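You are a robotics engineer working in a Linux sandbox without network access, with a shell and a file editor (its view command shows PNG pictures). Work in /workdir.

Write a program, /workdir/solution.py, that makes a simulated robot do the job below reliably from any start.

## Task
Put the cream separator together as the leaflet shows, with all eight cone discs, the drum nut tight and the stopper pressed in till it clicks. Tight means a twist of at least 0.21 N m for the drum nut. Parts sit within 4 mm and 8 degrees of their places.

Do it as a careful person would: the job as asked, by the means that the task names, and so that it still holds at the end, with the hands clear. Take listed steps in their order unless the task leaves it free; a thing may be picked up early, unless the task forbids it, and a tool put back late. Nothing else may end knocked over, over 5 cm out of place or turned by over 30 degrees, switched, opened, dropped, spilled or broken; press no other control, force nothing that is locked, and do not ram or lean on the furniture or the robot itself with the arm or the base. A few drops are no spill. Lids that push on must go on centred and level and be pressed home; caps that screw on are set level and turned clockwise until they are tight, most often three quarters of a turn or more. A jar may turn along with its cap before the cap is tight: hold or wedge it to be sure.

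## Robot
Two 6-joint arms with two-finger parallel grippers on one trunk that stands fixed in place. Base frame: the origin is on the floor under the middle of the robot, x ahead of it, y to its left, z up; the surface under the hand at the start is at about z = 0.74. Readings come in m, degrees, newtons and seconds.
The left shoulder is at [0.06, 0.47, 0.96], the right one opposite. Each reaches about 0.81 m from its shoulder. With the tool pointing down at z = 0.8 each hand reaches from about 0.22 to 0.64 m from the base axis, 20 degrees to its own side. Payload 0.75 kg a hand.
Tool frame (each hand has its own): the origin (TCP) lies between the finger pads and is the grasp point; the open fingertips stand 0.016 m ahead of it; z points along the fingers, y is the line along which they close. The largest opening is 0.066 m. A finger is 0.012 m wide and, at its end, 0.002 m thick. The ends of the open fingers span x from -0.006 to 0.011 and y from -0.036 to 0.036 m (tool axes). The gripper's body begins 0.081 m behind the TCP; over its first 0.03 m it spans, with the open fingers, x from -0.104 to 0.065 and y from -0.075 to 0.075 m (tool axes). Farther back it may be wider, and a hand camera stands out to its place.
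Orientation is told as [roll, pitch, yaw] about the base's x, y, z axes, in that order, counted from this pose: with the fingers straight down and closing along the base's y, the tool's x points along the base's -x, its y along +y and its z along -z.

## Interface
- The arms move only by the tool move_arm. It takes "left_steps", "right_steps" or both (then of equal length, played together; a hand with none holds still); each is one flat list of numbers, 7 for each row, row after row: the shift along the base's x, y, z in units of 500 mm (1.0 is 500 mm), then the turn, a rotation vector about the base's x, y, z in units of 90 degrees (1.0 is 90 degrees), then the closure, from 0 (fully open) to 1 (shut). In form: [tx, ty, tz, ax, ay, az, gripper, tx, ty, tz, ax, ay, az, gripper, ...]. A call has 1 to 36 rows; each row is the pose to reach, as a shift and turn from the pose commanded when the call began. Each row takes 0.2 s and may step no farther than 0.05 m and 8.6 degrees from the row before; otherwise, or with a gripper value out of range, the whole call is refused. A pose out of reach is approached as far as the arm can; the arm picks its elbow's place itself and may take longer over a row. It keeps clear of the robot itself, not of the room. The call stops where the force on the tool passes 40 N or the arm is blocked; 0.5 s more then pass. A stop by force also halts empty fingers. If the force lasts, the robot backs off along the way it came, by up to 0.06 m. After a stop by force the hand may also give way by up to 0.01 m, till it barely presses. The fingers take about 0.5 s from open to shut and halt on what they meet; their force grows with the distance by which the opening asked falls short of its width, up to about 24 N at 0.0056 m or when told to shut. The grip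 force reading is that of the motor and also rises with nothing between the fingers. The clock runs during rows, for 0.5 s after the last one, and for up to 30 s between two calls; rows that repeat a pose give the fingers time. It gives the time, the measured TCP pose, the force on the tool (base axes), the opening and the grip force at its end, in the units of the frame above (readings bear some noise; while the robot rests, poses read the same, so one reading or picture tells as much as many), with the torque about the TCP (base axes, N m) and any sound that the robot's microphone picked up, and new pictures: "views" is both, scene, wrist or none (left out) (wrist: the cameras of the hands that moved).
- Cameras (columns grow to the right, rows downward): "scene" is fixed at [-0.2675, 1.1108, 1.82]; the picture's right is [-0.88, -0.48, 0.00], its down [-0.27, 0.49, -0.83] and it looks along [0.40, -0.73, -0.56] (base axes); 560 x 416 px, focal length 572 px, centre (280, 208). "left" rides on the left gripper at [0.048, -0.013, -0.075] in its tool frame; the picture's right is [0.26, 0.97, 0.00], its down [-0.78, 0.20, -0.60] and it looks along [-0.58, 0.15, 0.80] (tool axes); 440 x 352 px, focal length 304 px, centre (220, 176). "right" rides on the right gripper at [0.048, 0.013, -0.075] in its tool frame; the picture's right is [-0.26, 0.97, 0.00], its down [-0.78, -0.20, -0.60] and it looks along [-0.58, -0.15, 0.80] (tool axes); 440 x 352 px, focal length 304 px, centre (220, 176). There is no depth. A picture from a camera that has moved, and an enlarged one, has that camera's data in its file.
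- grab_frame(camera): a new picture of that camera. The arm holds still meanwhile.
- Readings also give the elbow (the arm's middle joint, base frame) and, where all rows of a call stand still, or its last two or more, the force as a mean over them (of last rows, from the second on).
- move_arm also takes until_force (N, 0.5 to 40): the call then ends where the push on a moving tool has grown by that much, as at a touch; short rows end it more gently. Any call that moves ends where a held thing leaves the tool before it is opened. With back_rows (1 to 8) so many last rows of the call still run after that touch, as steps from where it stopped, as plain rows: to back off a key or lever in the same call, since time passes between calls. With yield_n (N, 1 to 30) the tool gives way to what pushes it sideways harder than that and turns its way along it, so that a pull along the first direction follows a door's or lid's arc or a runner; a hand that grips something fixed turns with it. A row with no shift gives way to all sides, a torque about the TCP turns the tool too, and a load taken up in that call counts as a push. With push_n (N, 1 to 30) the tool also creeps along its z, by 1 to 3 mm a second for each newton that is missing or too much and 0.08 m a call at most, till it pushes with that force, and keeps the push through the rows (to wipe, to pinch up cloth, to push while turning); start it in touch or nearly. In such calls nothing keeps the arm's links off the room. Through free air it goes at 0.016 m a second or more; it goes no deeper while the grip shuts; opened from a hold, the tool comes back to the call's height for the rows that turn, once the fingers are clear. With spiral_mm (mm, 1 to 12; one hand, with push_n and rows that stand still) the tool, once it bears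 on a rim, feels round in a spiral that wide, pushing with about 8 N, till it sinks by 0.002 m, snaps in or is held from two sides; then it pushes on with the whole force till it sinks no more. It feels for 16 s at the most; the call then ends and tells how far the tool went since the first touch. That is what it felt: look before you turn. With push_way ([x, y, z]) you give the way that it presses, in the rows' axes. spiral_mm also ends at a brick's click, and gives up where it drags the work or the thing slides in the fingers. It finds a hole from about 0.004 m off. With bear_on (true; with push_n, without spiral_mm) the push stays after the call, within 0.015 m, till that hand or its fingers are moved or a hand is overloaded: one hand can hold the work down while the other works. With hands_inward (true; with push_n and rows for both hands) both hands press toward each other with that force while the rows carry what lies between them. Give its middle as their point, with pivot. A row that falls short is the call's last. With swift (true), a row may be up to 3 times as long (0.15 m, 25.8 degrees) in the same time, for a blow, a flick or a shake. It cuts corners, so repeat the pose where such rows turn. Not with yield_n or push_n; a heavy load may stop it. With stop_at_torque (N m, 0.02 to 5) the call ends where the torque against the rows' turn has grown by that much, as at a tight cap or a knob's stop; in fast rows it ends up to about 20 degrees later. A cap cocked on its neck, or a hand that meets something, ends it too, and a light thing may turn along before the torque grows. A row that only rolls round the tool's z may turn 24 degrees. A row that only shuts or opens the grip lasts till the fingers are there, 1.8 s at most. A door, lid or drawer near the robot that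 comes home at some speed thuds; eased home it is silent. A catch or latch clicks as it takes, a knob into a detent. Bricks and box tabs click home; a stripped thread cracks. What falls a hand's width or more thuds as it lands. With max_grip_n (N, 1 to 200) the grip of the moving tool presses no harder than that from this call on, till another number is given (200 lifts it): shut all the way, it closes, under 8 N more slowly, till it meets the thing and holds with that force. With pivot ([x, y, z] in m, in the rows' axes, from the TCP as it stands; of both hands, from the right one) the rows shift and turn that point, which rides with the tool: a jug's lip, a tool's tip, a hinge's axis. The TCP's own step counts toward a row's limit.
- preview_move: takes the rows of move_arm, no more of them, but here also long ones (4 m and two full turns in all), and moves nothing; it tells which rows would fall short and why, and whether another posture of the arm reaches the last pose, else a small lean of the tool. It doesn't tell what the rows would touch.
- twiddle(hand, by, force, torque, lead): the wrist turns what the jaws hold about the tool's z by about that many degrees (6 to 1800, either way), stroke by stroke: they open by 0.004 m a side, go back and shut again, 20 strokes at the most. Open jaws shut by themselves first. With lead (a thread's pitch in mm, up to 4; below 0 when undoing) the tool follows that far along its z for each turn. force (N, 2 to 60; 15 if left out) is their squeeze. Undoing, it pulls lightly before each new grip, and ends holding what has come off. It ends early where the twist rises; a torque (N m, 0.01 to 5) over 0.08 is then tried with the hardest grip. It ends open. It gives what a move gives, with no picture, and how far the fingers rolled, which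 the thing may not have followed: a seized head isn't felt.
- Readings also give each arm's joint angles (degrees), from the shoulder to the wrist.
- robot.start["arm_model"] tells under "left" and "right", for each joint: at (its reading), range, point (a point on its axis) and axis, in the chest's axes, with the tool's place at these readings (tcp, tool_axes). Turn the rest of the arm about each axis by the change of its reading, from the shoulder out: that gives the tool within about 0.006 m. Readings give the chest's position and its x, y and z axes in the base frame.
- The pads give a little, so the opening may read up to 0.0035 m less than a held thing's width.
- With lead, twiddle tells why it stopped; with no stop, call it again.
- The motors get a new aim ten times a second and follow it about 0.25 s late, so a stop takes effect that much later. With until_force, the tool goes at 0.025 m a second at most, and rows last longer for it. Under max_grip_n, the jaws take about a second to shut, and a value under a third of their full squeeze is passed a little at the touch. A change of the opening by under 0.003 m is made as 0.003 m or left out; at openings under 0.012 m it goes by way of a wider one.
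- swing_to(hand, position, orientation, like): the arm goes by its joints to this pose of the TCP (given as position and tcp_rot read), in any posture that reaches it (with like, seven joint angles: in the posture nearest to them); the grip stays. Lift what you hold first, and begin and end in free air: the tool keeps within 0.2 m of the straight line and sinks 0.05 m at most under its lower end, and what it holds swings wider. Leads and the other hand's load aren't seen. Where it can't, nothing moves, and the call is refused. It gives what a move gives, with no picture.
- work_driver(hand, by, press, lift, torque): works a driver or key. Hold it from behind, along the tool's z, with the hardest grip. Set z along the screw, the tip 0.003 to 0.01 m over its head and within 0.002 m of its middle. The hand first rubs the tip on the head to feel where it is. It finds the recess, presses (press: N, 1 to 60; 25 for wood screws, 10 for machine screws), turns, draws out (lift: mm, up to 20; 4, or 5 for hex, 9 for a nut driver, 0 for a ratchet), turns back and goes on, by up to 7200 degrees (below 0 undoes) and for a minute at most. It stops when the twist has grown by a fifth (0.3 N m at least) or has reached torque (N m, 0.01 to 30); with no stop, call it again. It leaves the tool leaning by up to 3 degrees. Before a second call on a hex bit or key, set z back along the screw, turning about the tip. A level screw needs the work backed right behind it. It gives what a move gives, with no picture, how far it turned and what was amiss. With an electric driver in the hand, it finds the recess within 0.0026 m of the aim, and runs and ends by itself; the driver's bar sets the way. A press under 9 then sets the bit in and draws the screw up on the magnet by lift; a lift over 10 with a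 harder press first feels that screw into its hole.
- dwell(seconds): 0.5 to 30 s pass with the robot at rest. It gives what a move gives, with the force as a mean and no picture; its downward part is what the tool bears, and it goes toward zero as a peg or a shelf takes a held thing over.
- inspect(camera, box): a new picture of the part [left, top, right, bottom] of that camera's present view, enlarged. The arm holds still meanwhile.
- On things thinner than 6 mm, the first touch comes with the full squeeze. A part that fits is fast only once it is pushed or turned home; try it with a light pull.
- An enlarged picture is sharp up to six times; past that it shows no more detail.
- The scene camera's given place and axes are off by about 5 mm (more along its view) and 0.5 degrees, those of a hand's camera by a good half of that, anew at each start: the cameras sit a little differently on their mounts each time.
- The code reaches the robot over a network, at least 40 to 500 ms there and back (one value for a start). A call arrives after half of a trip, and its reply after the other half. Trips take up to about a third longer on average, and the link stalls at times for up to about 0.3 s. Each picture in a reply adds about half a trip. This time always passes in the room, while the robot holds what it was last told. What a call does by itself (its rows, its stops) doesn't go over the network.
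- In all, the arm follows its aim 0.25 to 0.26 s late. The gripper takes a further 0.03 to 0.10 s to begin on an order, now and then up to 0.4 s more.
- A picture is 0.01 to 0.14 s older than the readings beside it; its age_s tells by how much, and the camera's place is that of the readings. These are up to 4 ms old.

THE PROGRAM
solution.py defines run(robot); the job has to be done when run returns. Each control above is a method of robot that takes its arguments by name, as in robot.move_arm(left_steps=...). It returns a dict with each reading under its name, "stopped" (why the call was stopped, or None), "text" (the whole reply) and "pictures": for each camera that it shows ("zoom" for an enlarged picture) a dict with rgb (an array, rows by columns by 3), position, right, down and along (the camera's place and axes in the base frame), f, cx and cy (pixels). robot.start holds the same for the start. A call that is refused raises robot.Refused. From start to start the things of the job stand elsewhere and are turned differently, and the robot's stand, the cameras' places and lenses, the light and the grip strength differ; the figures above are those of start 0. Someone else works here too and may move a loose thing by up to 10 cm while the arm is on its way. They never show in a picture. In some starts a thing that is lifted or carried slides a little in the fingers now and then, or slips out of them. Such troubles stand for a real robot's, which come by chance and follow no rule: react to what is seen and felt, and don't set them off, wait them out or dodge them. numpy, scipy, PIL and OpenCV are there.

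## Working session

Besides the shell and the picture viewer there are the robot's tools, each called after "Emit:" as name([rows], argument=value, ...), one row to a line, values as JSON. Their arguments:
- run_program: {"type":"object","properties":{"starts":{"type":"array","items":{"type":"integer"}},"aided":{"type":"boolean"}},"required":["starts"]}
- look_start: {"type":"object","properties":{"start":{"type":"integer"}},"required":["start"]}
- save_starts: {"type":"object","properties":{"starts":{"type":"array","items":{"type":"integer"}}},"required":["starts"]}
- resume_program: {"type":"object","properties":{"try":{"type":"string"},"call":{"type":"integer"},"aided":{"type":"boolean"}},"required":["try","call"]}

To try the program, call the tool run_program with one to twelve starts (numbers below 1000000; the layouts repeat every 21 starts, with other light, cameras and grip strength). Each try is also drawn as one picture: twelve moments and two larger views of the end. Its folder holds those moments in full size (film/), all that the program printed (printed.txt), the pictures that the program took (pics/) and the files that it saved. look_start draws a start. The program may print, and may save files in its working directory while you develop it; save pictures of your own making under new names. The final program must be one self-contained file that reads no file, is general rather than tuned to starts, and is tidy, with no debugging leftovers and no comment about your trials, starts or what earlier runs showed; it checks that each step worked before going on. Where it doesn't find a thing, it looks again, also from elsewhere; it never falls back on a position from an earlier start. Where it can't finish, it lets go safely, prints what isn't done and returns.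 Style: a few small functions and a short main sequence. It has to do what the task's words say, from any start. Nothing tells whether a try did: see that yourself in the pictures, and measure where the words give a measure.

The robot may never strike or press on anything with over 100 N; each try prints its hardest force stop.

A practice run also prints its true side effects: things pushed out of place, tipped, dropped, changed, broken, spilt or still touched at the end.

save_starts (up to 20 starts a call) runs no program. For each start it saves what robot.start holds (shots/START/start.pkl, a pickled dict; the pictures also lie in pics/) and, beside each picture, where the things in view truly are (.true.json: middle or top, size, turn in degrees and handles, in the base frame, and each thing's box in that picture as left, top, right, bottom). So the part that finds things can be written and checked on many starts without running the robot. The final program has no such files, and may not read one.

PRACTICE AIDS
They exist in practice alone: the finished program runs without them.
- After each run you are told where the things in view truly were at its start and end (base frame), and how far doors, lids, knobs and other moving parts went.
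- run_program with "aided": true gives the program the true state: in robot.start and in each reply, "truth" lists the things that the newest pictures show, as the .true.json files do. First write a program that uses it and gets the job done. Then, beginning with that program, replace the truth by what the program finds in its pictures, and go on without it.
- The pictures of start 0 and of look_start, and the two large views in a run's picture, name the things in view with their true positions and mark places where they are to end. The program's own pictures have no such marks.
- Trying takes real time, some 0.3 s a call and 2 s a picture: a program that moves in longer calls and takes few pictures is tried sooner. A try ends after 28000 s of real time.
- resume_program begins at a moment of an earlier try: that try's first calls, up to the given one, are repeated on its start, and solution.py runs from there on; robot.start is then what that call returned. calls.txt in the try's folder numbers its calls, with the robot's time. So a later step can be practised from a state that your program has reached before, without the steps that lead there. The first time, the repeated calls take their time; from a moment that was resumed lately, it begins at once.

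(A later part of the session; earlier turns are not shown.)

```bash
cd /workdir; cat src/d_parts.py src/e_vision.py
```

```text
# ---------------------------------------------------------------- the parts

@dataclass(eq=False)
class Kind:
    """A turned part. Lengths are in mm from the middle of its foot."""
    profile: list       # (radius, height) from the foot over the top inwards
    rims: list = ()     # the corners of the profile that show best from above
    paint: tuple = ()   # a place (radius, height) and the range of hue, saturation and brightness there
    grip: tuple = ()    # where the pads go (radius, height), how far over their tips, and the width there
    rest: float = 0     # height of the foot over the table where it is kept
    stand: str = None   # what it is kept on
    rods: list = ()     # straight edges and pipes: (start, end, radius)
    topples: bool = False
    flare: float = 0    # by how much its wall leans out where the pads go
    boxy: bool = False  # whether only its rims are round
    wobble: tuple = (3, 4, 2)   # by how many degrees it may turn in the fingers, about the tool's axes

    def __post_init__(self):
        self.profile, self.grip, self.rest = np.array(self.profile) * MM, np.array(self.grip) * MM, self.rest * MM
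        self.shell = np.vstack([self.profile[1::-1] - [MM, 0], self.profile])
        self.rods = [(np.array(a) * MM, np.array(b) * MM, radius * MM) for a, b, radius in self.rods]
        self.radius, self.height = self.profile.max(axis=0)
        slopes = unit(np.diff(self.profile, axis=0))
        sharp = np.concatenate([[True], (slopes[1:] * slopes[:-1]).sum(axis=1) < 0.87, [True]])
        self.corners = self.profile[self.rims if self.boxy else sharp & (self.profile[:, 0] > MM)]
        self.skin = surface(self.profile, self.rods)
        outside = self.profile[:max(self.profile[:, 0].argmax(), 1) + 1] + [BERTH, 0]
        below = [(a - drop * Z, b - drop * Z + BERTH * X, radius + BERTH) for a, b, radius in self.rods for drop in (0, 0.04, 0.08)]
        self.berth = surface(outside, below) if self.topples else self.skin[:0]
        self.tall = len(self.grip) > 0 and self.grip[0] == 0 and self.height > 1.2 * self.radius
        self.slender = self.tall and self.height > 5 * self.radius

    def fallen(self):
        """Its pose as it lies on the longest edge of its hull, with its middle over the origin."""
        hull = self.profile[ConvexHull(self.profile).vertices]
        low, high = max(((a, b) for a, b in zip(hull, np.roll(hull, -1, axis=0)) if b[1] > a[1]),
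                        key=lambda edge: edge[1][1] - edge[0][1])
        rotation = turn(bearing(high - low) * Y)
        return frame(-rotation[0, 2] * self.height / 2 * X - (rotation[2, ::2] @ low) * Z, rotation)


TIP, PAD, BERTH = 15.5 * MM, 3.5 * MM, 12 * MM


def surface(profile, rods):
    """Points all over a turned surface and its rods."""
    rings = [ring for a, b in zip(profile, profile[1:]) for ring in np.linspace(a, b, int(np.linalg.norm(b - a) / (9 * MM)) + 2)]
    return np.vstack([circle(radius, height, int(900 * radius) + 3) for radius, height in rings]
                     + [dotted(a, b, 24)[0] + radius * side for a, b, radius in rods for side in (Y, Z, -Y)])


def pinch(kind):
    """Where the pads hold a part, in the tool's frame."""
    return np.array([PAD, 0, TIP - kind.grip[2]])


def circle(radius, height, count):
    angles = np.arange(count) * 2 * np.pi / count
    return np.column_stack([radius * np.cos(angles), radius * np.sin(angles), np.full(count, height)])


def dotted(start, end, most=12):
    count = int(np.clip(np.linalg.norm(end - start) / (3 * MM), 1, most))
    return start + np.outer((np.arange(count) + 0.5) / count, end - start), np.tile((end - start) / count, (count, 1))


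def line(points, radius=0):
    return [(a, b, radius) for a, b in zip(points, points[1:])]


def oblong(length, width, height):
    return line([(x * length / 2, y * width / 2, height) for x, y in ((1, 1), (-1, 1), (-1, -1), (1, -1), (1, 1))])


RED, ORANGE = ((-20, 18), (0.5, 1), (0.1, 1)), ((15, 42), (0.5, 1), (0.4, 1))
YELLOW, BLUE = ((36, 64), (0.45, 1), (0.2, 1)), ((-160, -115), (0.35, 1), (0.1, 1))
PALE, BLACK = ((-180, 180), (0, 0.3), (0.3, 1)), ((-180, 180), (0, 1), (0, 0.35))
BY_WALL = (3, 4, 6)
CRANK = line([(50, 0, 78), (85, 0, 78)], 12.6) + line([(83, 0, 19), (135, 0, 19)], 8.3)

KINDS = {
    "housing": Kind([(58, 12), (47, 21), (47, 86), (57, 100), (57, 114), (48, 114), (48, 124), (45.7, 124),
                     (45.7, 105), (18.2, 105), (18.2, 110), (0, 110)], [4, 6, 7], (52, 114, RED),
                    rods=oblong(139, 159, 9) + CRANK),
    "bowl": Kind([(54, 0), (54, 10), (77.3, 30), (84, 45), (87.3, 60), (89.6, 78), (92, 86.3), (87.4, 88.5), (85, 60),
                  (81, 44), (73, 30), (60, 20), (40, 14), (11.5, 12), (11.5, 29.7), (8, 29.7)], [6, 7],
                 (89.5, 88.3, PALE), grip=(88, 76, 12, 5.7), topples=True, flare=8 * DEG, wobble=BY_WALL),
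    "skim milk spout": Kind([(54, 0), (54, 72), (49.7, 72), (49.7, 79), (46.6, 79), (46.6, 69), (51, 69), (51, 60.5),
                             (24.7, 69.2), (24.7, 66.2)], [1, 4, 8], (51, 72, PALE), grip=(50.3, 71, 6, 7.5),
                            rods=line([(56, 0, 59.4), (100, 0, 52), (122, 0, 34)], 7), topples=True, wobble=BY_WALL),
    "cream spout": Kind([(54, 0), (54, 25.7), (49.7, 25.7), (49.7, 32.7), (46.6, 32.7), (46.6, 22.8), (51, 22.8), (51, 11),
                         (20.8, 19.7), (20.8, 16.7)], [1, 4, 8], (51, 25.7, YELLOW), grip=(50.3, 24.5, 6, 7.5),
                        rods=line([(56, 0, 17.2), (85, 0, 15.2), (103, 0, 9.2)], 7), topples=True, wobble=BY_WALL),
    "float chamber": Kind([(54, 0), (54, 33.8), (49.7, 33.8), (49.7, 40.6), (46.6, 40.6), (46.6, 30.8), (51, 30.8),
                           (51, 12.1), (33.3, 12.1), (33.3, 17.5), (31.1, 17.5), (31.1, 12.1), (2.5, 12.1)], [1, 4, 9],
                          (20, 12.1, PALE), grip=(50.3, 32, 8, 7.5), topples=True, wobble=BY_WALL),
    "drum base": Kind([(39, 0), (39, 19), (36.6, 19), (36.6, 8), (17.7, 8), (10.1, 21), (6.9, 21), (6.9, 94), (5.9, 95),
                       (4.7, 95), (4.7, 60)], [1, 2, 4, 9], (26, 8, PALE), grip=(0, 75, 12, 13.8)),
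    "drum hood": Kind([(34.5, 0), (34.5, 37.1), (18.8, 56), (18.8, 75), (7.7, 75), (7.7, 72)], [1, 3, 4],
                      (13, 75, PALE), grip=(0, 67, 8, 37.6)),
    "cone disc": Kind([(29, 0), (29, 1.6), (15, 17.5), (11.5, 17.5), (11.5, 16)], [1, 3], (22, 9.6, PALE),
                      grip=(0, 0.8, 6, 58), rest=22, stand="peg"),
    "disc carrier": Kind([(29, 0), (29, 1.6), (15, 17.5), (9.9, 17.5), (9.9, 57), (8.9, 58), (7.4, 58), (7.4, 30)],
                         [1, 4, 6], (22, 9.6, PALE), grip=(0, 44, 12, 19.8)),
    "necked disc": Kind([(29, 0), (29, 1.6), (14, 17.4), (14, 37.8), (11.5, 37.8), (11.5, 17)], [1, 3, 4],
                        (22, 9, BLUE), grip=(0, 30, 8, 28)),
    "sealing ring": Kind([(35, 0), (35, 4), (31, 4), (31, 0)], [1, 2], (33, 4, RED), grip=(33, 2, 3, 4),
                         rest=12, stand="bar", wobble=BY_WALL),
    "float": Kind([(27, 0), (27, 17), (0, 18)], [1], (15, 18, ORANGE), grip=(0, 13, 5, 54)),
    "stopper": Kind([(5.9, 0), (5.9, 83), (11.7, 83), (11.7, 100), (0, 100)], [3], (5, 100, BLACK),
                    grip=(0, 95, 8, 23.4), rest=4.7, stand="block", wobble=(0.4, 4, 0.4)),
    "drum nut": Kind([(15.6, 0), (15.6, 11.4), (7, 11.4), (7, 0)], [1, 2], (11, 11.4, YELLOW), grip=(0, 8.7, 4, 31.2)),
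    "peg": Kind([(13.6, 12), (13.6, 38), (9.4, 38), (9.4, 42.4), (0, 42.4)], [1]),
    "block": Kind([(25, 0), (25, 35), (6.8, 35)], [2], rods=oblong(50, 50, 35), boxy=True),
    "bar": Kind([(1, 11), (1, 12)], rods=oblong(90, 24, 12)),
}


def hidden(points, eye, profile):
    """Which points a turned surface hides from the eye."""
    ray, length = unit(eye - points), np.linalg.norm(eye - points, axis=1, keepdims=True)
    (radius, height), (widening, rise) = profile[:-1].T, np.diff(profile, axis=0).T
    rise = np.where(np.abs(rise) < 1e-6, 1e-6, rise)
    wall, slope = radius + widening / rise * (points[:, 2:] - height), widening / rise * ray[:, 2:]
    a = (ray[:, :2] ** 2).sum(axis=1, keepdims=True) - slope ** 2 + 1e-12
    b = (points[:, :2] * ray[:, :2]).sum(axis=1, keepdims=True) - wall * slope
    root = b * b - a * ((points[:, :2] ** 2).sum(axis=1, keepdims=True) - wall ** 2)
    hit = np.zeros(len(points), bool)
    for sign in (1, -1):
        way = (sign * np.sqrt(np.abs(root)) - b) / a
        part = (points[:, 2:] + way * ray[:, 2:] - height) / rise
        hit |= ((root > 0) & (way > 0.6 * MM) & (way < length) & (part >= 0) & (part <= 1)).any(axis=1)
    return hit


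def turned_edges(kind, eye):
    """Points on the rims and the silhouette, each with the step along its edge."""
    edges = []
    for radius, height in kind.corners:
        points = circle(radius, height, int(250 * np.sqrt(radius) * np.clip(0.22 / np.linalg.norm(eye - height * Z), 1, 1.7)))
        edges.append((points, np.cross(Z, points) * 2 * np.pi / len(points)))
    for (r0, z0), (r1, z1) in () if kind.boxy else zip(kind.profile, kind.profile[1:]):
        cosine = (r0 + (r1 - r0) * (eye[2] - z0) / (z1 - z0)) / np.hypot(*eye[:2]) if abs(z1 - z0) > 3 * MM else 1
        for sign in (1, -1) if abs(cosine) < 0.95 else ():
            side = heading(bearing(eye) + sign * np.arccos(cosine))
            edges.append(dotted(r0 * side + z0 * Z, r1 * side + z1 * Z))
    return edges


def rod_edges(rods, eye):
    edges = []
    for start, end, radius in rods:
        side = radius * unit(np.cross(end - start, eye - start))
        edges += [dotted(start + sign * side, end + sign * side) for sign in ((1, -1) if radius else (1,))]
    return edges


class Thing:
    """A part and what is known of its pose, which is told in the tool's frame while an arm holds it."""

    def __init__(self, name, pose, belief):
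        self.name, self.kind, self.belief = name, KINDS.get(name), belief
        self.slots, self.base, self.holder, self.stand = belief.add(np.zeros(6)), pose, None, None
        self.rods, self.missed = [], False

    def suppose(self, pose, shift, spin=(0.2, 0.2, 5), holder=None):
        """Starts afresh from a guess that may be off by shift (mm) and spin (degrees)."""
        self.base, self.holder = pose, holder
        self.belief.forget(self.slots, np.concatenate([np.multiply(shift, MM), np.multiply(spin, DEG)]))

    def play(self, shift, spin):
        """The changes of its pose, one in each column, if it shifts (mm) and spins (degrees) where it is held."""
        changes = np.diag(np.concatenate([np.multiply(shift, MM), np.multiply(spin, DEG)]))
        if self.holder:
            changes[:3] += np.cross(changes[3:].T, self.local()[:3, 3] - pinch(self.kind)).T
        return changes

    def doubt(self, shift, spin=(0, 0, 0)):
        """Allows for its having moved by shift (mm) and spin (degrees)."""
        changes = self.play(shift, spin)
        self.belief.cov[np.ix_(self.slots, self.slots)] += changes @ changes.T

    def local(self):
        change = self.belief.mean[self.slots]
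        return nudged(self.base, change[:3], change[3:])

    def pose(self):
        return self.holder.tool() @ self.local() if self.holder else self.local()

    def place(self):
        return self.pose()[:3, 3]

    def middle(self):
        return apply(self.pose(), 0.6 * self.kind.height * Z)

    def yaw(self):
        return bearing(self.pose()[:3, 0])

    def level(self):
        """The height of its foot over the table."""
        return self.place()[2] - TABLE

    def lean(self):
        return np.arccos(min(self.pose()[2, 2], 1))

    def highest(self):
        """The level of the highest point of its foot."""
        return self.level() + self.kind.profile[0, 0] * np.sin(self.lean())

    def stance(self):
        """Its pose, but for its turn about its own axis."""
        return frame(self.place(), turn(self.lean() * unit(np.cross(Z, self.pose()[:3, 2]))))

    def jacobian(self):
        if self.holder:
            return self.holder.jacobian(self.place(), self.slots)
        return np.eye(len(self.belief.mean))[self.slots]

    def skin(self):
        return apply(self.pose(), self.kind.skin)

    def edges(self, eye):
        return (turned_edges(self.kind, eye) if self.kind else []) + rod_edges(self.rods, eye)

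    def hides(self, points, eye):
        back = inverse(self.pose())
        points, eye = apply(back, points), apply(back, eye)
        ray, middle = unit(eye - points), self.kind.height / 2 * Z
        near = np.linalg.norm(np.cross(middle - points, ray), axis=1) < np.hypot(self.kind.radius, middle[2])
        if near.any():
            near[near] = hidden(points[near], eye, self.kind.shell)
        return near


# ---------------------------------------------------------------- seeing

NEARBY = np.array([[0, 0], [1.5, 0], [-1.5, 0], [0, 1.5], [0, -1.5]])


def finger_section(gap, side, height):
    """The corners of a finger's cross-section at this height over its tip, in the tool's frame."""
    inner, outer = gap / 2, gap / 2 + 2.5 * MM + 0.425 * height
    return np.array([[x, side * y, 15.5 * MM - height] for y in (inner, outer)
                     for x in (8.4 * MM + 0.205 * height, -1.3 * MM - 0.356 * height)])


def solid(corners):
    """A convex body: its corners and the planes that bound it."""
    return corners, np.unique(ConvexHull(corners).equations.round(6), axis=0)


@functools.cache
def fingers(gap):
    return [solid(np.vstack([finger_section(gap, side, height * MM) for height in span]))
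            for span in ((0, 12), (12, 50, 72), (72, 92)) for side in (1, -1)]


def blocked(points, eye, planes, margin=1.3 * MM):
    """Which points a convex body hides from the eye."""
    slope = (points - eye) @ planes[:, :3].T + 1e-12
    way = (margin - planes[:, 3] - planes[:, :3] @ eye) / slope
    return np.where(slope < 0, way, 0).max(axis=1, initial=0) < np.where(slope > 0, way, 1).min(axis=1, initial=1)


def finger_rods(gap, side):
    near, far = np.array([8.43, side * 2.49, 15.5]), np.array([-1.26, side * 0.13, 15.5])
    up_near, up_far, across = np.array([0.205, side * 0.425, -1]), np.array([-0.356, side * 0.097, -1]), 9.69 * X
    lines = ((near + 1.5 * up_near, near + 22 * up_near), (far + 0.15 * across, far + 0.85 * across),
             (far + 2 * up_far, far + 30 * up_far))
    return [(a * MM + side * gap / 2 * Y, b * MM + side * gap / 2 * Y, 0) for a, b in lines]


def sample(image, pixels):
    pixels = pixels.astype(np.float32).reshape(len(pixels), -1, 2)
    return cv2.remap(image, pixels[..., 0], pixels[..., 1], cv2.INTER_LINEAR, borderMode=cv2.BORDER_REPLICATE)


def edge_field(image):
    """Edge direction as the doubled angle, of a length that nears 1 on clear edges."""
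    dx, dy = cv2.Sobel(image, -1, 1, 0, scale=1 / 8), cv2.Sobel(image, -1, 0, 1, scale=1 / 8)
    field = np.dstack([(dx * dx - dy * dy).sum(axis=2), 2 * (dx * dy).sum(axis=2)])
    return field / (np.linalg.norm(field, axis=2, keepdims=True) + 40)


class View:
    """A hand camera's picture, with the arm's readings."""

    def __init__(self, arm, picture):
        self.arm, self.joints, self.rgb = arm, arm.joints, picture["rgb"]
        self.focal, self.centre = picture["f"], np.array([picture["cx"], picture["cy"]]) - 0.5
        self.image = cv2.GaussianBlur(16 * np.sqrt(self.rgb.astype(np.float32)), (0, 0), 0.7)
        self.field = edge_field(self.image)
        self.fingers, self.free = fingers(round(arm.gap, 3))[:4], np.zeros(self.rgb.shape[:2], np.uint8)
        self.free[3:-3, 3:-3] = 1
        for corners, _ in self.fingers:
            hull = cv2.convexHull(self.project(corners, arm.camera_in_tool()).astype(np.int32))
            cv2.fillConvexPoly(self.free, hull, 0)
            cv2.polylines(self.free, [hull], True, 0, int(self.focal / 30))

    def camera(self):
        return self.arm.tool(self.joints) @ self.arm.camera_in_tool()

    def project(self, points, camera):
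        seen = apply(inverse(camera), points)
        return self.centre + self.focal * seen[:, :2] / np.maximum(seen[:, 2:], 1e-3)

    def jacobian(self, point):
        """How a frame that rides with the camera at this point moves with the state."""
        result = self.arm.jacobian(point, self.arm.mount, self.joints)
        lever = point - self.camera()[:3, 3]
        result[:3, self.arm.mount] += np.cross(result[3:, self.arm.mount].T, lever).T
        return result

    def faces(self, thing):
        """Whether any of a thing can be in the picture."""
        camera = self.camera()
        points = apply(inverse(camera) @ thing.pose(), thing.kind.skin[::7])
        return np.any(np.all(self.focal * np.abs(points[:, :2]) < points[:, 2:] * self.centre, axis=1))

    def shows(self, points, others):
        camera = self.camera()
        shown = np.all(np.abs(self.project(points, camera) - self.centre) < self.centre - 3, axis=1)
        in_tool = apply(inverse(self.arm.tool(self.joints)), points)
        for _, planes in self.fingers:
            shown &= ~blocked(in_tool, self.arm.camera_in_tool()[:3, 3], planes)
        for other in others:
            if other and other.kind and shown.any():
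                shown[shown] = ~other.hides(points[shown], camera[:3, 3])
        return shown

    def outline(self, thing, others, edges=None):
        """The visible points of a thing's edges and their steps, in the room's frame."""
        pose = thing.pose()
        edges = (edges or thing.edges)(apply(inverse(pose), self.camera()[:3, 3]))
        points, steps = (np.vstack(column) for column in zip(*edges))
        points, steps = apply(pose, points), steps @ pose[:3, :3].T
        shown = self.shows(points, {thing, *others})
        return points[shown], steps[shown]

    def normals(self, points, steps, camera):
        """Pixels, the edges' normals there, and the length in pixels that each point stands for."""
        pixels = self.project(points, camera)
        along = (self.project(points + 0.01 * steps, camera) - pixels) * 100
        return pixels, unit(along)[:, ::-1] * [1, -1], np.linalg.norm(along, axis=1)

    def agreement(self, pixels, normals, field=None):
        """How well the picture's edges run along these, for each point and each of its places."""
        field = sample(self.field if field is None else field, pixels)
        return field[..., 0] * (normals[:, :1] ** 2 - normals[:, 1:] ** 2) + field[..., 1] * 2 * normals.prod(1)[:, None]

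    def nearest_edges(self, pixels, normals, reach):
        """Signed distance along each normal to the likeliest edge, and whether there is one."""
        offsets = np.arange(-reach - 1, reach + 1.01, 0.5)
        line = pixels[:, None] + offsets[:, None] * normals[:, None]
        aside = 1.2 * normals[:, None, ::-1] * [1, -1]
        colours = sum(sample(self.image, line + sign * aside) for sign in (-1, 0, 1)) / 3
        slope, offsets = np.linalg.norm(colours[:, 2:] - colours[:, :-2], axis=2), offsets[2:-2]
        before, here, after = slope[:, :-2], slope[:, 1:-1], slope[:, 2:]
        merit = ((here >= after) & (here > before)) * np.minimum(here, 25) * np.exp(-1.4 * (offsets / reach) ** 2)
        best = np.arange(len(pixels)), merit.argmax(axis=1)
        between = 0.25 * (before - after)[best] / np.minimum((before - 2 * here + after)[best], -1e-6)
        return offsets[best[1]] + between.clip(-0.5, 0.5), (here[best] > 5) & (merit[best] > 0)

    def painted(self, thing, others):
        """The share of a thing's sample places that have its colour."""
        radius, height, ranges = thing.kind.paint
        points = apply(thing.pose(), circle(radius * MM, (height + 0.2) * MM, 24))
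        points = points[self.shows(points, {thing, *others})]
        if not len(points):
            return 0.5
        colours = sample(self.rgb, self.project(points, self.camera())).astype(np.float32) / 255
        colours = cv2.cvtColor(colours, cv2.COLOR_RGB2HSV)[:, 0]
        colours[:, 0] = wrap(colours[:, 0], 360)
        low, high = np.transpose(ranges)
        return np.all((colours >= low) & (colours <= high), axis=1).mean()


class Fit:
    """A thing's outline drawn onto the edges of a view, from where it is believed to be or where a guess ended.

    Its support tells how much of the outline found an edge.
    """

    def __init__(self, view, thing, others, guess=None):
        view.arm.visit(view.joints)
        self.view, self.thing, self.camera, self.start, self.origin = view, thing, view.camera(), thing.pose(), thing.place()
        self.support, self.size, self.surprise, self.change = 0.0, 0.0, 0.0, np.zeros(6)
        if guess:
            back, end = self.start @ inverse(guess.start), guess.end()
            self.points, self.steps = apply(back, guess.points), guess.steps @ back[:3, :3].T
            self.change = np.concatenate([end[:3, 3] - self.origin, turn_between(self.start, end)])
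        else:
            self.points, self.steps = view.outline(thing, others)
        if len(self.points) < 16:
            return
        self.jacobian = thing.jacobian() - view.jacobian(self.origin)
        sight = self.points.mean(axis=0) - self.camera[:3, 3]
        noise = np.diag([(0.1 * MM) ** 2 + 0.0006 ** 2 * (sight @ sight)] * 3 + [(0.3 * DEG) ** 2] * 3)
        noise[:3, :3] += np.outer(sight, sight) * 0.003 ** 2
        self.prior = self.jacobian @ thing.belief.cov @ self.jacobian.T + noise
        self.size = np.minimum(view.normals(self.points, self.steps, self.camera)[2], 4).sum()
        if not guess:
            self.slide()
        for reach in (2, 2, 2, 2) if guess else (5, 3, 3, 2, 2):
            pixels, normals, weights, slopes = self.linearised()
            gaps, found = view.nearest_edges(pixels, normals, reach)
            self.improve(slopes, gaps, weights * found / (1 + (gaps / (0.3 * reach)) ** 2) ** 2, 0.3 * reach)
        self.support = np.average(view.agreement(pixels, normals)[:, 0] * found / (1 + gaps ** 4), weights=weights)
        self.surprise = self.change @ np.linalg.solve(self.prior, self.change)

    def linearised(self):
        spin = turn(self.change[3:])
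        levers = (self.points - self.origin) @ spin.T
        points = self.origin + self.change[:3] + levers
        pixels, normals, lengths = self.view.normals(points, self.steps @ spin.T, self.camera)
        seen = apply(inverse(self.camera), points)
        slopes = np.column_stack([normals, -(normals * seen[:, :2]).sum(axis=1) / seen[:, 2]])
        slopes = self.view.focal / seen[:, 2:] * slopes @ self.camera[:3, :3].T
        return pixels, normals, np.minimum(lengths / 4, 1), np.hstack([slopes, np.cross(levers, slopes)])

    def slide(self):
        """Shifts the outline as a whole to where it agrees best with the picture."""
        pixels, normals, weights, slopes = self.linearised()
        doubt = np.sqrt(np.einsum("ij,jk,ik->i", slopes, self.prior, slopes).max())
        reach = np.clip(3 * doubt, 3, 45)
        shifts = np.array(list(itertools.product(np.linspace(-reach, reach, 2 * int(reach / 1.3) + 1), repeat=2)))
        merit = weights @ self.view.agreement(pixels[:, None] + shifts, normals)
        merit *= 1 - 0.15 * (shifts ** 2).sum(axis=1) / reach ** 2
        self.improve(slopes, normals @ shifts[merit.argmax()], weights, 1.5)

    def improve(self, slopes, gaps, weights, scatter):
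        weighted, firmness = slopes.T * weights / scatter ** 2, np.linalg.inv(self.prior)
        self.posterior = np.linalg.inv(weighted @ slopes + firmness)
        self.change = self.change + self.posterior @ (weighted @ gaps - firmness @ self.change)

    def end(self):
        return nudged(self.start, self.change[:3], self.change[3:])

    def clarity(self):
        return self.support * self.size / (self.size + 100)

    def good(self, least=0.4):
        return self.support > least and self.surprise < 40

    def accept(self):
        self.thing.belief.update(self.jacobian, self.prior, self.change, self.posterior)


SCATTER = np.random.default_rng(0).standard_normal((3000, 6)) * np.linspace(0, 1.5, 3000)[:, None] ** 0.5


def seek(view, thing, others, shift, spin, count=10):
    """The best fit of a thing in a view, among those from poses about so far off (mm and degrees)."""
    def merit(index):
        thing.base = nudged(base, changes[index, :3], changes[index, 3:])
        fit = Fit(view, thing, others)
        thing.base = nudged(thing.base, axes.T @ fit.change[:3], axes.T @ fit.change[3:])
        fit = Fit(view, thing, others)
        likeness = fit.clarity() * (0.5 + 0.5 * view.painted(thing, others))
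        thing.base = base
        return likeness * (1 - 0.004 * SCATTER[index] @ SCATTER[index]), index, fit

    base, changes, camera = thing.base, SCATTER @ thing.play(shift, spin).T, view.camera()
    axes = thing.holder.tool()[:3, :3] if thing.holder else np.eye(3)
    points, steps = (column[::2] for column in view.outline(thing, others))
    if len(points) < 8:
        return Fit(view, thing, others)
    _, normals, lengths = view.normals(points, steps, camera)
    spins = Rotation.from_rotvec(changes[:, 3:] @ axes.T).as_matrix()
    moved = thing.place() + changes[:, :3] @ axes.T + np.einsum("kij,nj->nki", spins, points - thing.place())
    pixels = view.project(moved.reshape(-1, 3), camera).reshape(len(points), -1, 2)
    scores = np.minimum(lengths, 4) @ view.agreement(pixels, normals, cv2.GaussianBlur(view.field, (0, 0), 2))
    chosen = [0]
    for index in np.argsort(-scores)[:200]:
        if len(chosen) < count and np.abs(pixels[:, chosen] - pixels[:, [index]]).mean(axis=(0, 2)).min() > 2:
            chosen.append(index)
    return max(map(merit, chosen))[2]


@functools.cache
def peaks(view, kind, foot, count=20, cell=2 * MM):
    """Upright poses in which the picture shows this kind's rims, each with its score."""
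    camera = view.camera()
    size = 400
    corner = camera[:2, 3] + 0.25 * camera[:2, 2] - size * cell / 2
    score = np.zeros((size, size), np.float32)
    for radius, height in kind.profile[kind.rims]:
        plane = camera[:3, :3].T @ np.column_stack([cell * X, cell * Y, [*corner, foot + height] - camera[:3, 3]])
        lens = np.array([[view.focal, 0, view.centre[0]], [0, view.focal, view.centre[1]], Z]) @ plane
        image, free = (cv2.warpPerspective(layer, lens, (size, size), flags=cv2.INTER_LINEAR | cv2.WARP_INVERSE_MAP)
                       for layer in (view.image, view.free))
        field = edge_field(image) * free[..., None]
        span = int(radius / cell) + 2
        dy, dx = np.mgrid[-span:span + 1, -span:span + 1]
        ring, angle = np.clip(1.2 - np.abs(np.hypot(dx, dy) - radius / cell), 0, 1), 2 * np.arctan2(dy, dx)
        for layer, wave in ((field[..., 0], np.cos(angle)), (field[..., 1], np.sin(angle))):
            score += cv2.filter2D(layer, -1, ring * wave / ring.sum() / len(kind.rims))
    rows, columns = np.nonzero((score == cv2.dilate(score, np.ones((9, 9)))) & (score > 0.15))
    best = np.argsort(-score[rows, columns])[:count]
    return [(score[rows[i], columns[i]], frame([*corner + cell * np.array([columns[i], rows[i]]), foot])) for i in best]


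def grid(xs, ys, z):
    return np.array(list(itertools.product(xs, ys, [z])))


@functools.cache
def sprawls(view, name):
    """Poses in which the picture shows a part lying on its side, each with its score."""
    thing, camera, found = Thing(name, np.eye(4), Filter()), view.camera(), []
    field, fallen = cv2.GaussianBlur(view.field * view.free[..., None], (0, 0), 1.5), thing.kind.fallen()
    shifts = grid(*[np.arange(-24, 25, 3) * MM] * 2, 0)
    spots = grid(np.arange(0.22, 0.8, 0.05), np.arange(-0.95, 0.46, 0.05), TABLE)
    spots = spots[view.shows(spots, ()) & (np.linalg.norm(spots - camera[:3, 3], axis=1) < 0.5)]
    for spot, yaw in itertools.product(spots, np.arange(0, 360, 10) * DEG):
        thing.base = frame(spot, turn(yaw * Z)) @ fallen
        points, steps = (column[::2] for column in view.outline(thing, ()))
        if len(points) > 10:
            _, normals, lengths = view.normals(points, steps, camera)
            pixels = view.project((points[:, None] + shifts).reshape(-1, 3), camera).reshape(len(points), -1, 2)
            scores = lengths @ view.agreement(pixels, normals, field) / (lengths.sum() + 50)
            found.append((scores.max(), nudged(thing.base, shifts[scores.argmax()])))
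    return sorted(found, key=lambda guess: -guess[0])[:60]
```

```bash
cd /workdir; cat src/f_plan.py src/g_bench.py
```

```text
# ---------------------------------------------------------------- keeping clear

def brick(*spans):
    return solid(np.array(list(itertools.product(*spans))) * MM)


HAND = [brick((-25, 25), (-75, 75), (-100, -78)), brick((20, 65), (-30, 30), (-100, -72)),
        brick((-106, -20), (-30, 30), (-145, -95)), brick((-32, 32), (-35, 35), (-235, -95))]
PLATFORM = np.array([[x, y, 0.84] for x in (0.177, 0.15, 0.12, 0.09) for y in np.arange(-0.9, 0.9, 0.015)])


def distances(bodies, points):
    return np.array([(planes[:, :3] @ points.T + planes[:, 3:]).max(axis=0).min(initial=0.1) for _, planes in bodies])


def room(arm, joints, gap, points, load=(), own=np.zeros((0, 3))):
    """How far the fingers and their load, and how far hand and forearm are from the points and the table."""
    _, places, tool = chain(joints + arm.belief.mean[arm.zero], arm.shoulder)
    points = apply(inverse(tool), np.vstack([points, own]))
    foreign = np.arange(len(points)) < len(points) - len(own)
    sizes = np.einsum("ij,ij->i", points, points)
    tips = distances(fingers(round(gap, 3)), points[foreign & (sizes < 0.11 ** 2)])
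    tips = np.concatenate([tips, distances(load, points[sizes < 0.22 ** 2])])
    floor = [apply(tool, corners)[:, 2].min() - TABLE - 4 * MM for corners, _ in HAND]
    body = np.minimum(distances(HAND, points[(sizes < 0.27 ** 2) & (points[:, 2] < -0.03)]), floor)
    wrist, elbow = apply(inverse(tool), places[[3, 2]])
    far = points[points[:, 2] < -0.08] - wrist
    along = np.clip(far @ (elbow - wrist) / 0.3 ** 2, 0, 1)
    forearm = np.linalg.norm(far - np.outer(along, elbow - wrist), axis=1).min(initial=0.2) - 0.05
    return tips, np.append(body, forearm)


def clearance(arm, joints, gap, points, load=()):
    return min(part.min() for part in room(arm, joints, gap, points, load))


def strain(joints):
    """A cost that grows towards the joints' limits."""
    slack = np.minimum(joints - LOWEST, HIGHEST - joints)
    return np.sum((3 * DEG / (slack + 2 * DEG)) ** 2) + 0.1 * joints[3] ** 2 + 0.02 / joints[4] ** 2 if slack.min() > 0 else np.inf


def crowding(tips, body):
    """A cost that grows as the hand nears things."""
    if tips.min() < -1 * MM or body.min() < 0:
        return np.inf
    return np.sum((3 * MM / (tips + 3 * MM)) ** 2) + np.sum((14 * MM / (body + 2 * MM)) ** 2)


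def detours(arm, goal, lowest, attempt):
    """Pairs of postures to pass on the way to the goal: ever higher over its ends, then scattered about those."""
    levels, chance = np.arange(lowest, 1.3, 0.04), np.random.default_rng(attempt)
    plain = levels[:0] if attempt else levels
    for level, scatter in [*zip(plain, 0 * plain), *zip(chance.choice(levels, 150), np.linspace(3, 20, 150) * DEG)]:
        stops = [arm.raised(end, level) if arm.tool(end)[2, 3] < level else end for end in (arm.joints, goal)]
        stops += scatter * chance.standard_normal((2, 6)) * [1, 0.7, 0.7, 1, 1, 4]
        yield np.clip(stops, np.minimum(LOWEST, [arm.joints, goal]), np.maximum(HIGHEST, [arm.joints, goal]))


def route(arm, goal, points, load=(), attempt=0):
    """Rows to the goal that keep clear of the points; near its ends the way may be as narrow as it is there."""
    def space(joints):
        return np.append(np.concatenate(room(arm, joints, arm.gap, points, load)), arm.tool(joints)[2, 3] - TABLE)

    def shortfall(joints):
        ways = [np.linalg.norm(arm.tool(joints)[:3, 3] - end[:3, 3]) + 0.1 * np.linalg.norm(turn_between(arm.tool(joints), end))
                for end in ends]
        needed = np.min([np.minimum(gap - 3 * MM + 0.2 * way, 30 * MM) for gap, way in zip(gaps, ways)], axis=0)
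        return max(((needed - space(joints)) / (np.maximum(needed, 0) + 6 * MM)).max(), 0)

    ends, gaps = [arm.tool(), arm.tool(goal)], [space(arm.joints), space(goal)]
    hang = max([0, *(-(corners @ ends[0][2, :3]).min() for corners, _ in load)])
    far = np.linalg.norm((ends[1] - ends[0])[:2, 3]) > 0.1
    best, least = None, 0.85
    for stops in detours(arm, goal, TABLE + 0.13 + hang if far else min(end[2, 3] for end in ends), attempt):
        stops = [arm.joints, *stops, goal]
        rows = [row for start, end in zip(stops, stops[1:]) if np.any(start != end) for row in arm.sweep(start, end)]
        if all(shortfall(row) < least for row in rows[::4] + rows):
            best, least = rows, max(map(shortfall, rows), default=0) - 0.05
        if least < 0.05:
            break
    if best is None:
        raise Trouble(f"the {arm.name} arm has no clear way")
    return best


def travel(arm, goal, points, load=()):
    """Takes an arm to these joint readings. Where it does not get through, it tries another way."""
    for attempt in range(3):
        try:
            if arm.play(route(arm, goal, points, load, attempt)):
                arm.retreat = Z
                return
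        except Trouble as trouble:
            print(trouble)
    raise Trouble(f"the {arm.name} arm does not get there")


# ---------------------------------------------------------------- choosing a hold

TILTS = np.array([-55, -48, -40, -30, -20, -10, 0, 10, 20, 30, 38, 45, 50, 55, 65, 78]) * DEG
AZIMUTHS = np.arange(0, 360, 12) * DEG


def hand_on(kind, tilt, side, azimuth, slant=0.0):
    """The tool's pose from the foot of a part that it holds; side tells which wall a pinch takes."""
    pads = frame((0, side * kind.grip[0], kind.grip[1]), turn(-side * kind.flare * X) @ pointing(0, tilt))
    return frame(rotation=turn(azimuth * Z) @ turn(-slant * Y)) @ pads @ frame(-pinch(kind))


def on_lying(pose, kind, tilt):
    """The tool's pose for holding a part that lies like that from above."""
    return pose @ hand_on(kind, tilt, 1, np.pi * (tilt < 0))


def opening(kind):
    return min(kind.grip[3] + 16 * MM, FULL_GAP)


def digging(pose, gap):
    """How far the fingertips would be under the table's top, beyond just touching it."""
    tips = apply(pose, np.vstack([finger_section(gap, side, 0) for side in (1, -1)]))
    return max(TABLE - 1 * MM - tips[:, 2].min(), 0)


def foot_unseen(kind, tilt):
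    """Whether the hand's camera misses the foot of a slender part, and with it how that leans in the fingers."""
    return kind.slender and abs(tilt) > 15 * DEG and tilt > -45 * DEG


def hold_costs(arm, kind, stance, lift, gap, points, slant=0.0):
    """The cost of each hold (tilt, side, azimuth) on a part that stands like that and is lifted off its place."""
    costs = np.full((len(TILTS), 2, len(AZIMUTHS)), np.inf)
    own = apply(stance, kind.skin[np.hypot(*kind.skin[:, :2].T) < kind.radius + MM])
    points = points[np.linalg.norm(points - stance[:3, 3], axis=1) < 0.55]
    for (i, tilt), (j, side), (k, azimuth) in itertools.product(
            enumerate(TILTS), enumerate((1, -1) if kind.grip[0] else (1,)), enumerate(AZIMUTHS)):
        pose = stance @ hand_on(kind, tilt, side, azimuth, slant)
        if within_limits(solve(pose, arm.shoulder) + [0, 0, 8 * DEG, 0, 0, 0]) and digging(pose, gap) < kind.grip[2]:
            low, high = arm.joints_for(pose), arm.joints_for(nudged(pose, lift * Z))
            leaning = (1.6 if kind.tall else 0.4) * (tilt + slant) ** 2 + 3 * (tilt > 60 * DEG)
            cost = max(strain(low), strain(high)) + leaning + 0.02 * low[5] ** 2 + digging(pose, gap) / MM
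            if cost < np.inf:
                costs[i, j, k] = cost + crowding(*room(arm, low, gap, points, own=own))
    return costs


def best_hold(taking, putting, turned=None, pipe=None):
    """The least cost of taking and putting, with its tilt, side and both azimuths.

    The hand keeps away from a pipe that points that way, and turns by as much as the part is to be turned.
    """
    if pipe is not None:
        taking = np.where(np.abs(wrap(AZIMUTHS + np.array([[90], [-90]]) * DEG - pipe)) < 30 * DEG, np.inf, taking)
    total = taking[..., :, None] + putting[..., None, :]
    if turned is not None:
        total = np.where(np.abs(wrap(AZIMUTHS - AZIMUTHS[:, None] - turned)) > AZIMUTHS[1] * 0.51, np.inf, total)
    i, j, take, put = np.unravel_index(total.argmin(), total.shape)
    return total.min(), TILTS[i], (1, -1)[j], AZIMUTHS[take], AZIMUTHS[put]


# ---------------------------------------------------------------- the bench

SURVEY = {"right": [(70, 0.24, -15), (44, 0.24, -15), (18, 0.24, -15), (-8, 0.24, -15), (-34, 0.24, -15),
                    (-28, 0.5, 0), (-6, 0.5, 0), (16, 0.5, 0), (38, 0.5, 0), (60, 0.5, 0),
                    (45, 0.57, 30, 150), (20, 0.57, 30, 150), (-5, 0.57, 30, 150)],
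          "left": [(-15, 0.24, -15), (-42, 0.24, -15), (-70, 0.24, -15), (-70, 0.5, 0), (-50, 0.5, 0), (-30, 0.5, 0),
                   (-10, 0.5, 0), (-25, 0.55, 30, -150), (-50, 0.55, 30, -150)]}
BOARD = 12 * MM
PARKED = {"right": (-30, 0.25, 0), "left": (20, 0.25, 0)}
LOOSE = ["bowl", "skim milk spout", "cream spout", "float chamber", "drum base", "drum hood", "sealing ring",
         "disc carrier", "necked disc", *["cone disc"] * 8, "float", "stopper", "drum nut"]


def posture(arm, waist, radius, tilt, roll=0):
    """Joint readings with the tool well over the table, at a radius from the shoulder."""
    position = arm.shoulder + radius * heading(waist * DEG) + 0.07 * Z
    return solve(frame(position, pointing(waist * DEG, tilt * DEG)), arm.shoulder) + [0, 0, 0, 0, 0, roll * DEG]


class Bench:
    """The two arms and what they know of the table."""

    def __init__(self, robot):
        self.belief = Filter()
        self.right, self.left = self.arms = [Arm(robot, name, self.belief) for name in ("right", "left")]
        self.things, self.stack = [], []

    def named(self, name):
        return [thing for thing in self.things if thing.name == name and thing not in self.stack]

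    def points(self, without=None):
        """All that the arms keep clear of; the tower is given a wide berth."""
        skins = [thing.skin() for thing in self.things if thing is not without and not thing.holder]
        return np.vstack([PLATFORM, *skins, *(apply(part.pose(), part.kind.berth) for part in self.stack)])

    def go(self, arm, goal):
        """Takes an arm to these joint readings, with the other one out of its way."""
        other = self.left if arm is self.right else self.right
        parked = posture(other, *PARKED[other.name])
        for mover, joints in ((other, parked), (arm, goal)):
            if mover is arm or np.abs(mover.joints - joints).max() > 15 * DEG:
                load = [solid(apply(thing.local(), thing.kind.skin[::3])) for thing in self.things
                        if thing.holder is mover]
                travel(mover, joints, self.points(), load)

    def park(self):
        """Opens the hands and takes them away from the work."""
        for arm in self.arms:
            with contextlib.suppress(Trouble):
                arm.grip(FULL_GAP)
                self.go(arm, posture(arm, *PARKED[arm.name]))

    def picture(self, arm):
        arm.stay(views="wrist")
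        return View(arm, arm.reply["pictures"][arm.name])

    def measure(self, view, thing, least=0.4):
        """Fits a thing in a view and learns from the fit if it is a good one."""
        fit = Fit(view, thing, self.things)
        if fit.good(least):
            fit.accept()
        return fit

    def look(self, arm, thing, shift, spin):
        """Takes a picture, brings all in it up to date, and tells whether a thing is there.

        It may have moved by shift (mm) and spin (degrees), and is sought further off before it is given up.
        """
        view = self.picture(arm)
        for other in self.things:
            if other is not thing and other.kind.rims and not other.holder and view.faces(other):
                fit = self.measure(view, other, 0.5)
                other.missed = fit.support < 0.12 if fit.size > 250 and other.kind.paint else other.missed
        shift, spin, thing.missed = np.array(shift), np.array(spin), False
        thing.doubt(0.3 * shift, 0.3 * spin)
        fit, factor = seek(view, thing, self.things, shift, spin), 1
        if not fit.good(0.5):
            further = seek(view, thing, self.things, 3.5 * shift, 3.5 * spin)
            fit, factor = (further, 3.5) if further.clarity() > 1.2 * fit.clarity() else (fit, 1)
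        thing.doubt(0.4 * factor * shift, 0.4 * factor * spin)
        fit = Fit(view, thing, self.things, guess=fit)
        if fit.good(0.3):
            fit.accept()
        return fit.good(0.3)

    def calibrate(self, arm, views):
        """Finds how the camera sits on the hand from where it shows the fingers."""
        still = np.median([view.rgb for view in views], axis=0).astype(np.uint8)
        view = View(arm, dict(arm.reply["pictures"][arm.name], rgb=still))
        view.fingers = []
        for side in (1, -1, 1, -1):
            finger = Thing("finger", np.eye(4), self.belief)
            finger.holder, finger.rods = arm, finger_rods(arm.gap, side)
            self.measure(view, finger)

    def tour(self, arm, aside=0):
        views, points = [], self.points()
        for waist, *rest in SURVEY[arm.name]:
            joints = posture(arm, waist - aside * arm.side, *rest)
            if clearance(arm, joints, FULL_GAP, points) < 22 * MM:
                continue
            self.go(arm, joints)
            views.append(self.picture(arm))
        return views

    def survey(self):
        """Finds all parts; for one that is not in the pictures it goes round again, a little to the side."""
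        views = []
        for arm in self.arms:
            views += self.tour(arm)
            self.calibrate(arm, [view for view in views if view.arm is arm])
        for name in ["housing"] + LOOSE:
            thing = Thing(name, np.eye(4), self.belief)
            if not self.find(thing, views):
                views += [view for arm in self.arms for view in self.tour(arm, 10)]
                if not self.find(thing, views):
                    raise Trouble(f"the {name} was not found")
        self.stack = self.named("housing")

    def viewpoints(self, arm, point, distance):
        """Clear postures that show a point from about so far, each unlike the ones before it."""
        points, options = self.points(), []
        for tilt, azimuth, factor in itertools.product(TILTS[2:-2], AZIMUTHS[::2], (0.8, 1, 1.3, 1.7)):
            rotation = pointing(azimuth, tilt)
            sight = rotation @ unit(np.array([-0.4, -0.08 * arm.side, 0.9]))
            pose = frame(point - factor * distance * sight - rotation @ arm.lens[:3, 3], rotation)
            joints = solve(pose, arm.shoulder) - arm.belief.mean[arm.zero]
            cost = abs(factor - 1) + 3 * (sight[2] + 0.85) ** 2 + 0.3 * np.abs(joints - arm.joints).sum()
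            options.append((cost + strain(joints), sight, joints))
        sights = []
        for cost, sight, joints in sorted(options, key=lambda option: option[0]):
            if cost < np.inf and all(sight @ other < np.cos(22 * DEG) for other in sights):
                if clearance(arm, joints, FULL_GAP, points) > 22 * MM:
                    sights.append(sight)
                    yield joints

    def nearest_arm(self, point):
        return min(self.arms, key=lambda arm: np.linalg.norm(point - arm.shoulder))

    def inspect(self, thing, shift=(2.5, 2.5, 4), spin=(6, 6, 3)):
        """Looks at a thing from nearby, and tells whether it is about where it should be."""
        arm = self.nearest_arm(thing.place())
        for joints in itertools.islice(self.viewpoints(arm, thing.middle(), 0.2), 3):
            self.go(arm, joints)
            if self.look(arm, thing, shift, spin):
                return True
        return False

    def search(self, thing):
        """Looks for a thing that is not where it was: round about first, then all over the table."""
        point, views = np.append(thing.place()[:2], TABLE), []
        near = self.nearest_arm(point)
        for joints in itertools.islice(self.viewpoints(near, point, 0.3), 4):
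            self.go(near, joints)
            views.append(self.picture(near))
        for arm, aside in ((None, 0), *itertools.product(self.arms, (0, 10))):
            views += self.tour(arm, aside) if arm else []
            if self.find(thing, views, tumbled=True):
                lean = thing.lean()
                if self.inspect(thing, (3, 3, 3), (2, 2, 3)) and abs(thing.lean() - lean) < 9 * DEG:
                    return
        raise Trouble(f"the {thing.name} was not found")

    def guesses(self, thing, views, level, count=8):
        """Distinct free poses in which the views may show a thing, the likeliest first; with no level it is lying."""
        found, chosen, kind = [], [], thing.kind
        taken = [(other.place()[:2], other.kind.radius) for other in self.things if other.kind.paint]
        for view in views:
            for score, pose in sprawls(view, thing.name) if level is None else peaks(view, kind, TABLE + level):
                thing.base = pose
                if (all(np.hypot(*(thing.middle()[:2] - at)) > radius + kind.radius - 10 * MM for at, radius in taken)
                        and view.shows(apply(pose, circle(*kind.profile[kind.rims[0]], 12)), self.things).any()):
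                    found.append((score * (0.3 + view.painted(thing, ())), pose, view))
        for _, pose, view in sorted(found, key=lambda guess: -guess[0]):
            if len(chosen) < count and all(strides(pose, other, 15 * MM, 15 * DEG) > 1 for other, _ in chosen):
                chosen.append((pose, view))
        return chosen

    def stand_under(self, thing):
        """The stand that a thing is on, by its level: a known one or a new one."""
        if not thing.kind.stand or abs(thing.level() - thing.kind.rest) > 4 * MM or thing.lean() > 45 * DEG:
            return None
        stand = Thing(thing.kind.stand, frame([*thing.place()[:2], TABLE]), Filter())
        return next((other for other in self.named(stand.name) if np.linalg.norm(other.place() - stand.place()) < 0.02), stand)

    def likeness(self, thing, pose, view, views, askew):
        """How well all views bear out that a thing has the pose in which one of them seems to show it, and that pose.

        If it may lie askew, its lean is taken from that view.
        """
        thing.suppose(pose, (4, 4, 0.5 + 3 * askew), (0.2 + 4 * askew, 0.2 + 4 * askew, 5))
        if askew:
            thing.base = pose = seek(view, thing, self.things, (4, 4, 4), (15, 15, 3)).end()
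        others = [*self.things, self.stand_under(thing)]
        fits = [Fit(other, thing, others) for other in views if other.faces(thing)]
        support = sum(fit.support * fit.size for fit in fits) / (sum(fit.size for fit in fits) + 30)
        return support * (0.5 + 0.5 * view.painted(thing, self.things)) - 0.1 * askew, pose

    def find(self, thing, views, tumbled=False):
        """Searches the views for a thing, which may have tumbled, and adds it to what is known if it is there."""
        self.things = [other for other in self.things if other is not thing]
        thing.suppose(np.eye(4), (0, 0, 0))
        thing.rods = []
        levels = {thing.kind.rest, 0, BOARD, None if thing.kind.tall else 0} if tumbled else {thing.kind.rest}
        rated = [(*self.likeness(thing, pose, view, views, askew), view, askew)
                 for level in levels for pose, view in self.guesses(thing, views, level) for askew in {False, tumbled}]
        likeness, pose, first, askew = max(rated, key=lambda guess: guess[0], default=(0, None, None, None))
        if likeness < 0.3:
            return False
        thing.suppose(pose, (20, 20, 0.5 + 5 * askew), (0.2 + 6 * askew, 0.2 + 6 * askew, 5))
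        thing.stand = self.stand_under(thing)
        new = [thing] + [thing.stand] * (thing.stand not in [None, *self.things])
        self.things += new
        views = [view for view in views if view.faces(thing) and view is not first]
        self.measure(first, thing)
        self.measure_all(views, thing)
        for stand in new[1:]:
            stand.belief, stand.slots = self.belief, self.belief.add(np.zeros(6))
            stand.suppose(frame([*thing.place()[:2], TABLE]), (1.5, 1.5, 0.5))
        for part in new:
            if part.kind.rods:
                self.orient(part, [first, *views])
        return True

    def measure_all(self, views, thing):
        """Learns from several views of a thing, the clearest first."""
        clarity = {view: Fit(view, thing, self.things).clarity() for view in views}
        while clarity:
            fit = Fit(max(clarity, key=clarity.get), thing, self.things)
            clarity[fit.view] = fit.clarity()
            if clarity[fit.view] == max(clarity.values()) and clarity.pop(fit.view) > 0.15 and fit.good():
                fit.accept()

    def orient(self, thing, views):
        """Finds how a thing with straight edges or a pipe is turned."""
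        def merit(yaw):
            thing.base, total = stance @ frame(rotation=turn(yaw * Z)), 0
            for view in views:
                points, steps = view.outline(thing, (), functools.partial(rod_edges, thing.kind.rods))
                if len(points):
                    pixels, normals, lengths = view.normals(points, steps, view.camera())
                    total += lengths @ (view.agreement(pixels[:, None] + NEARBY, normals).max(axis=1) - 0.3)
            return total

        stance, thing.rods = thing.stance(), thing.kind.rods
        thing.suppose(stance, (0, 0, 0))
        yaw = max(np.arange(0, 360, 3) * DEG, key=merit)
        thing.suppose(stance @ frame(rotation=turn(yaw * Z)), (1, 1, 0.3), (0.2, 0.2, 3))
        self.measure_all(views, thing)
```

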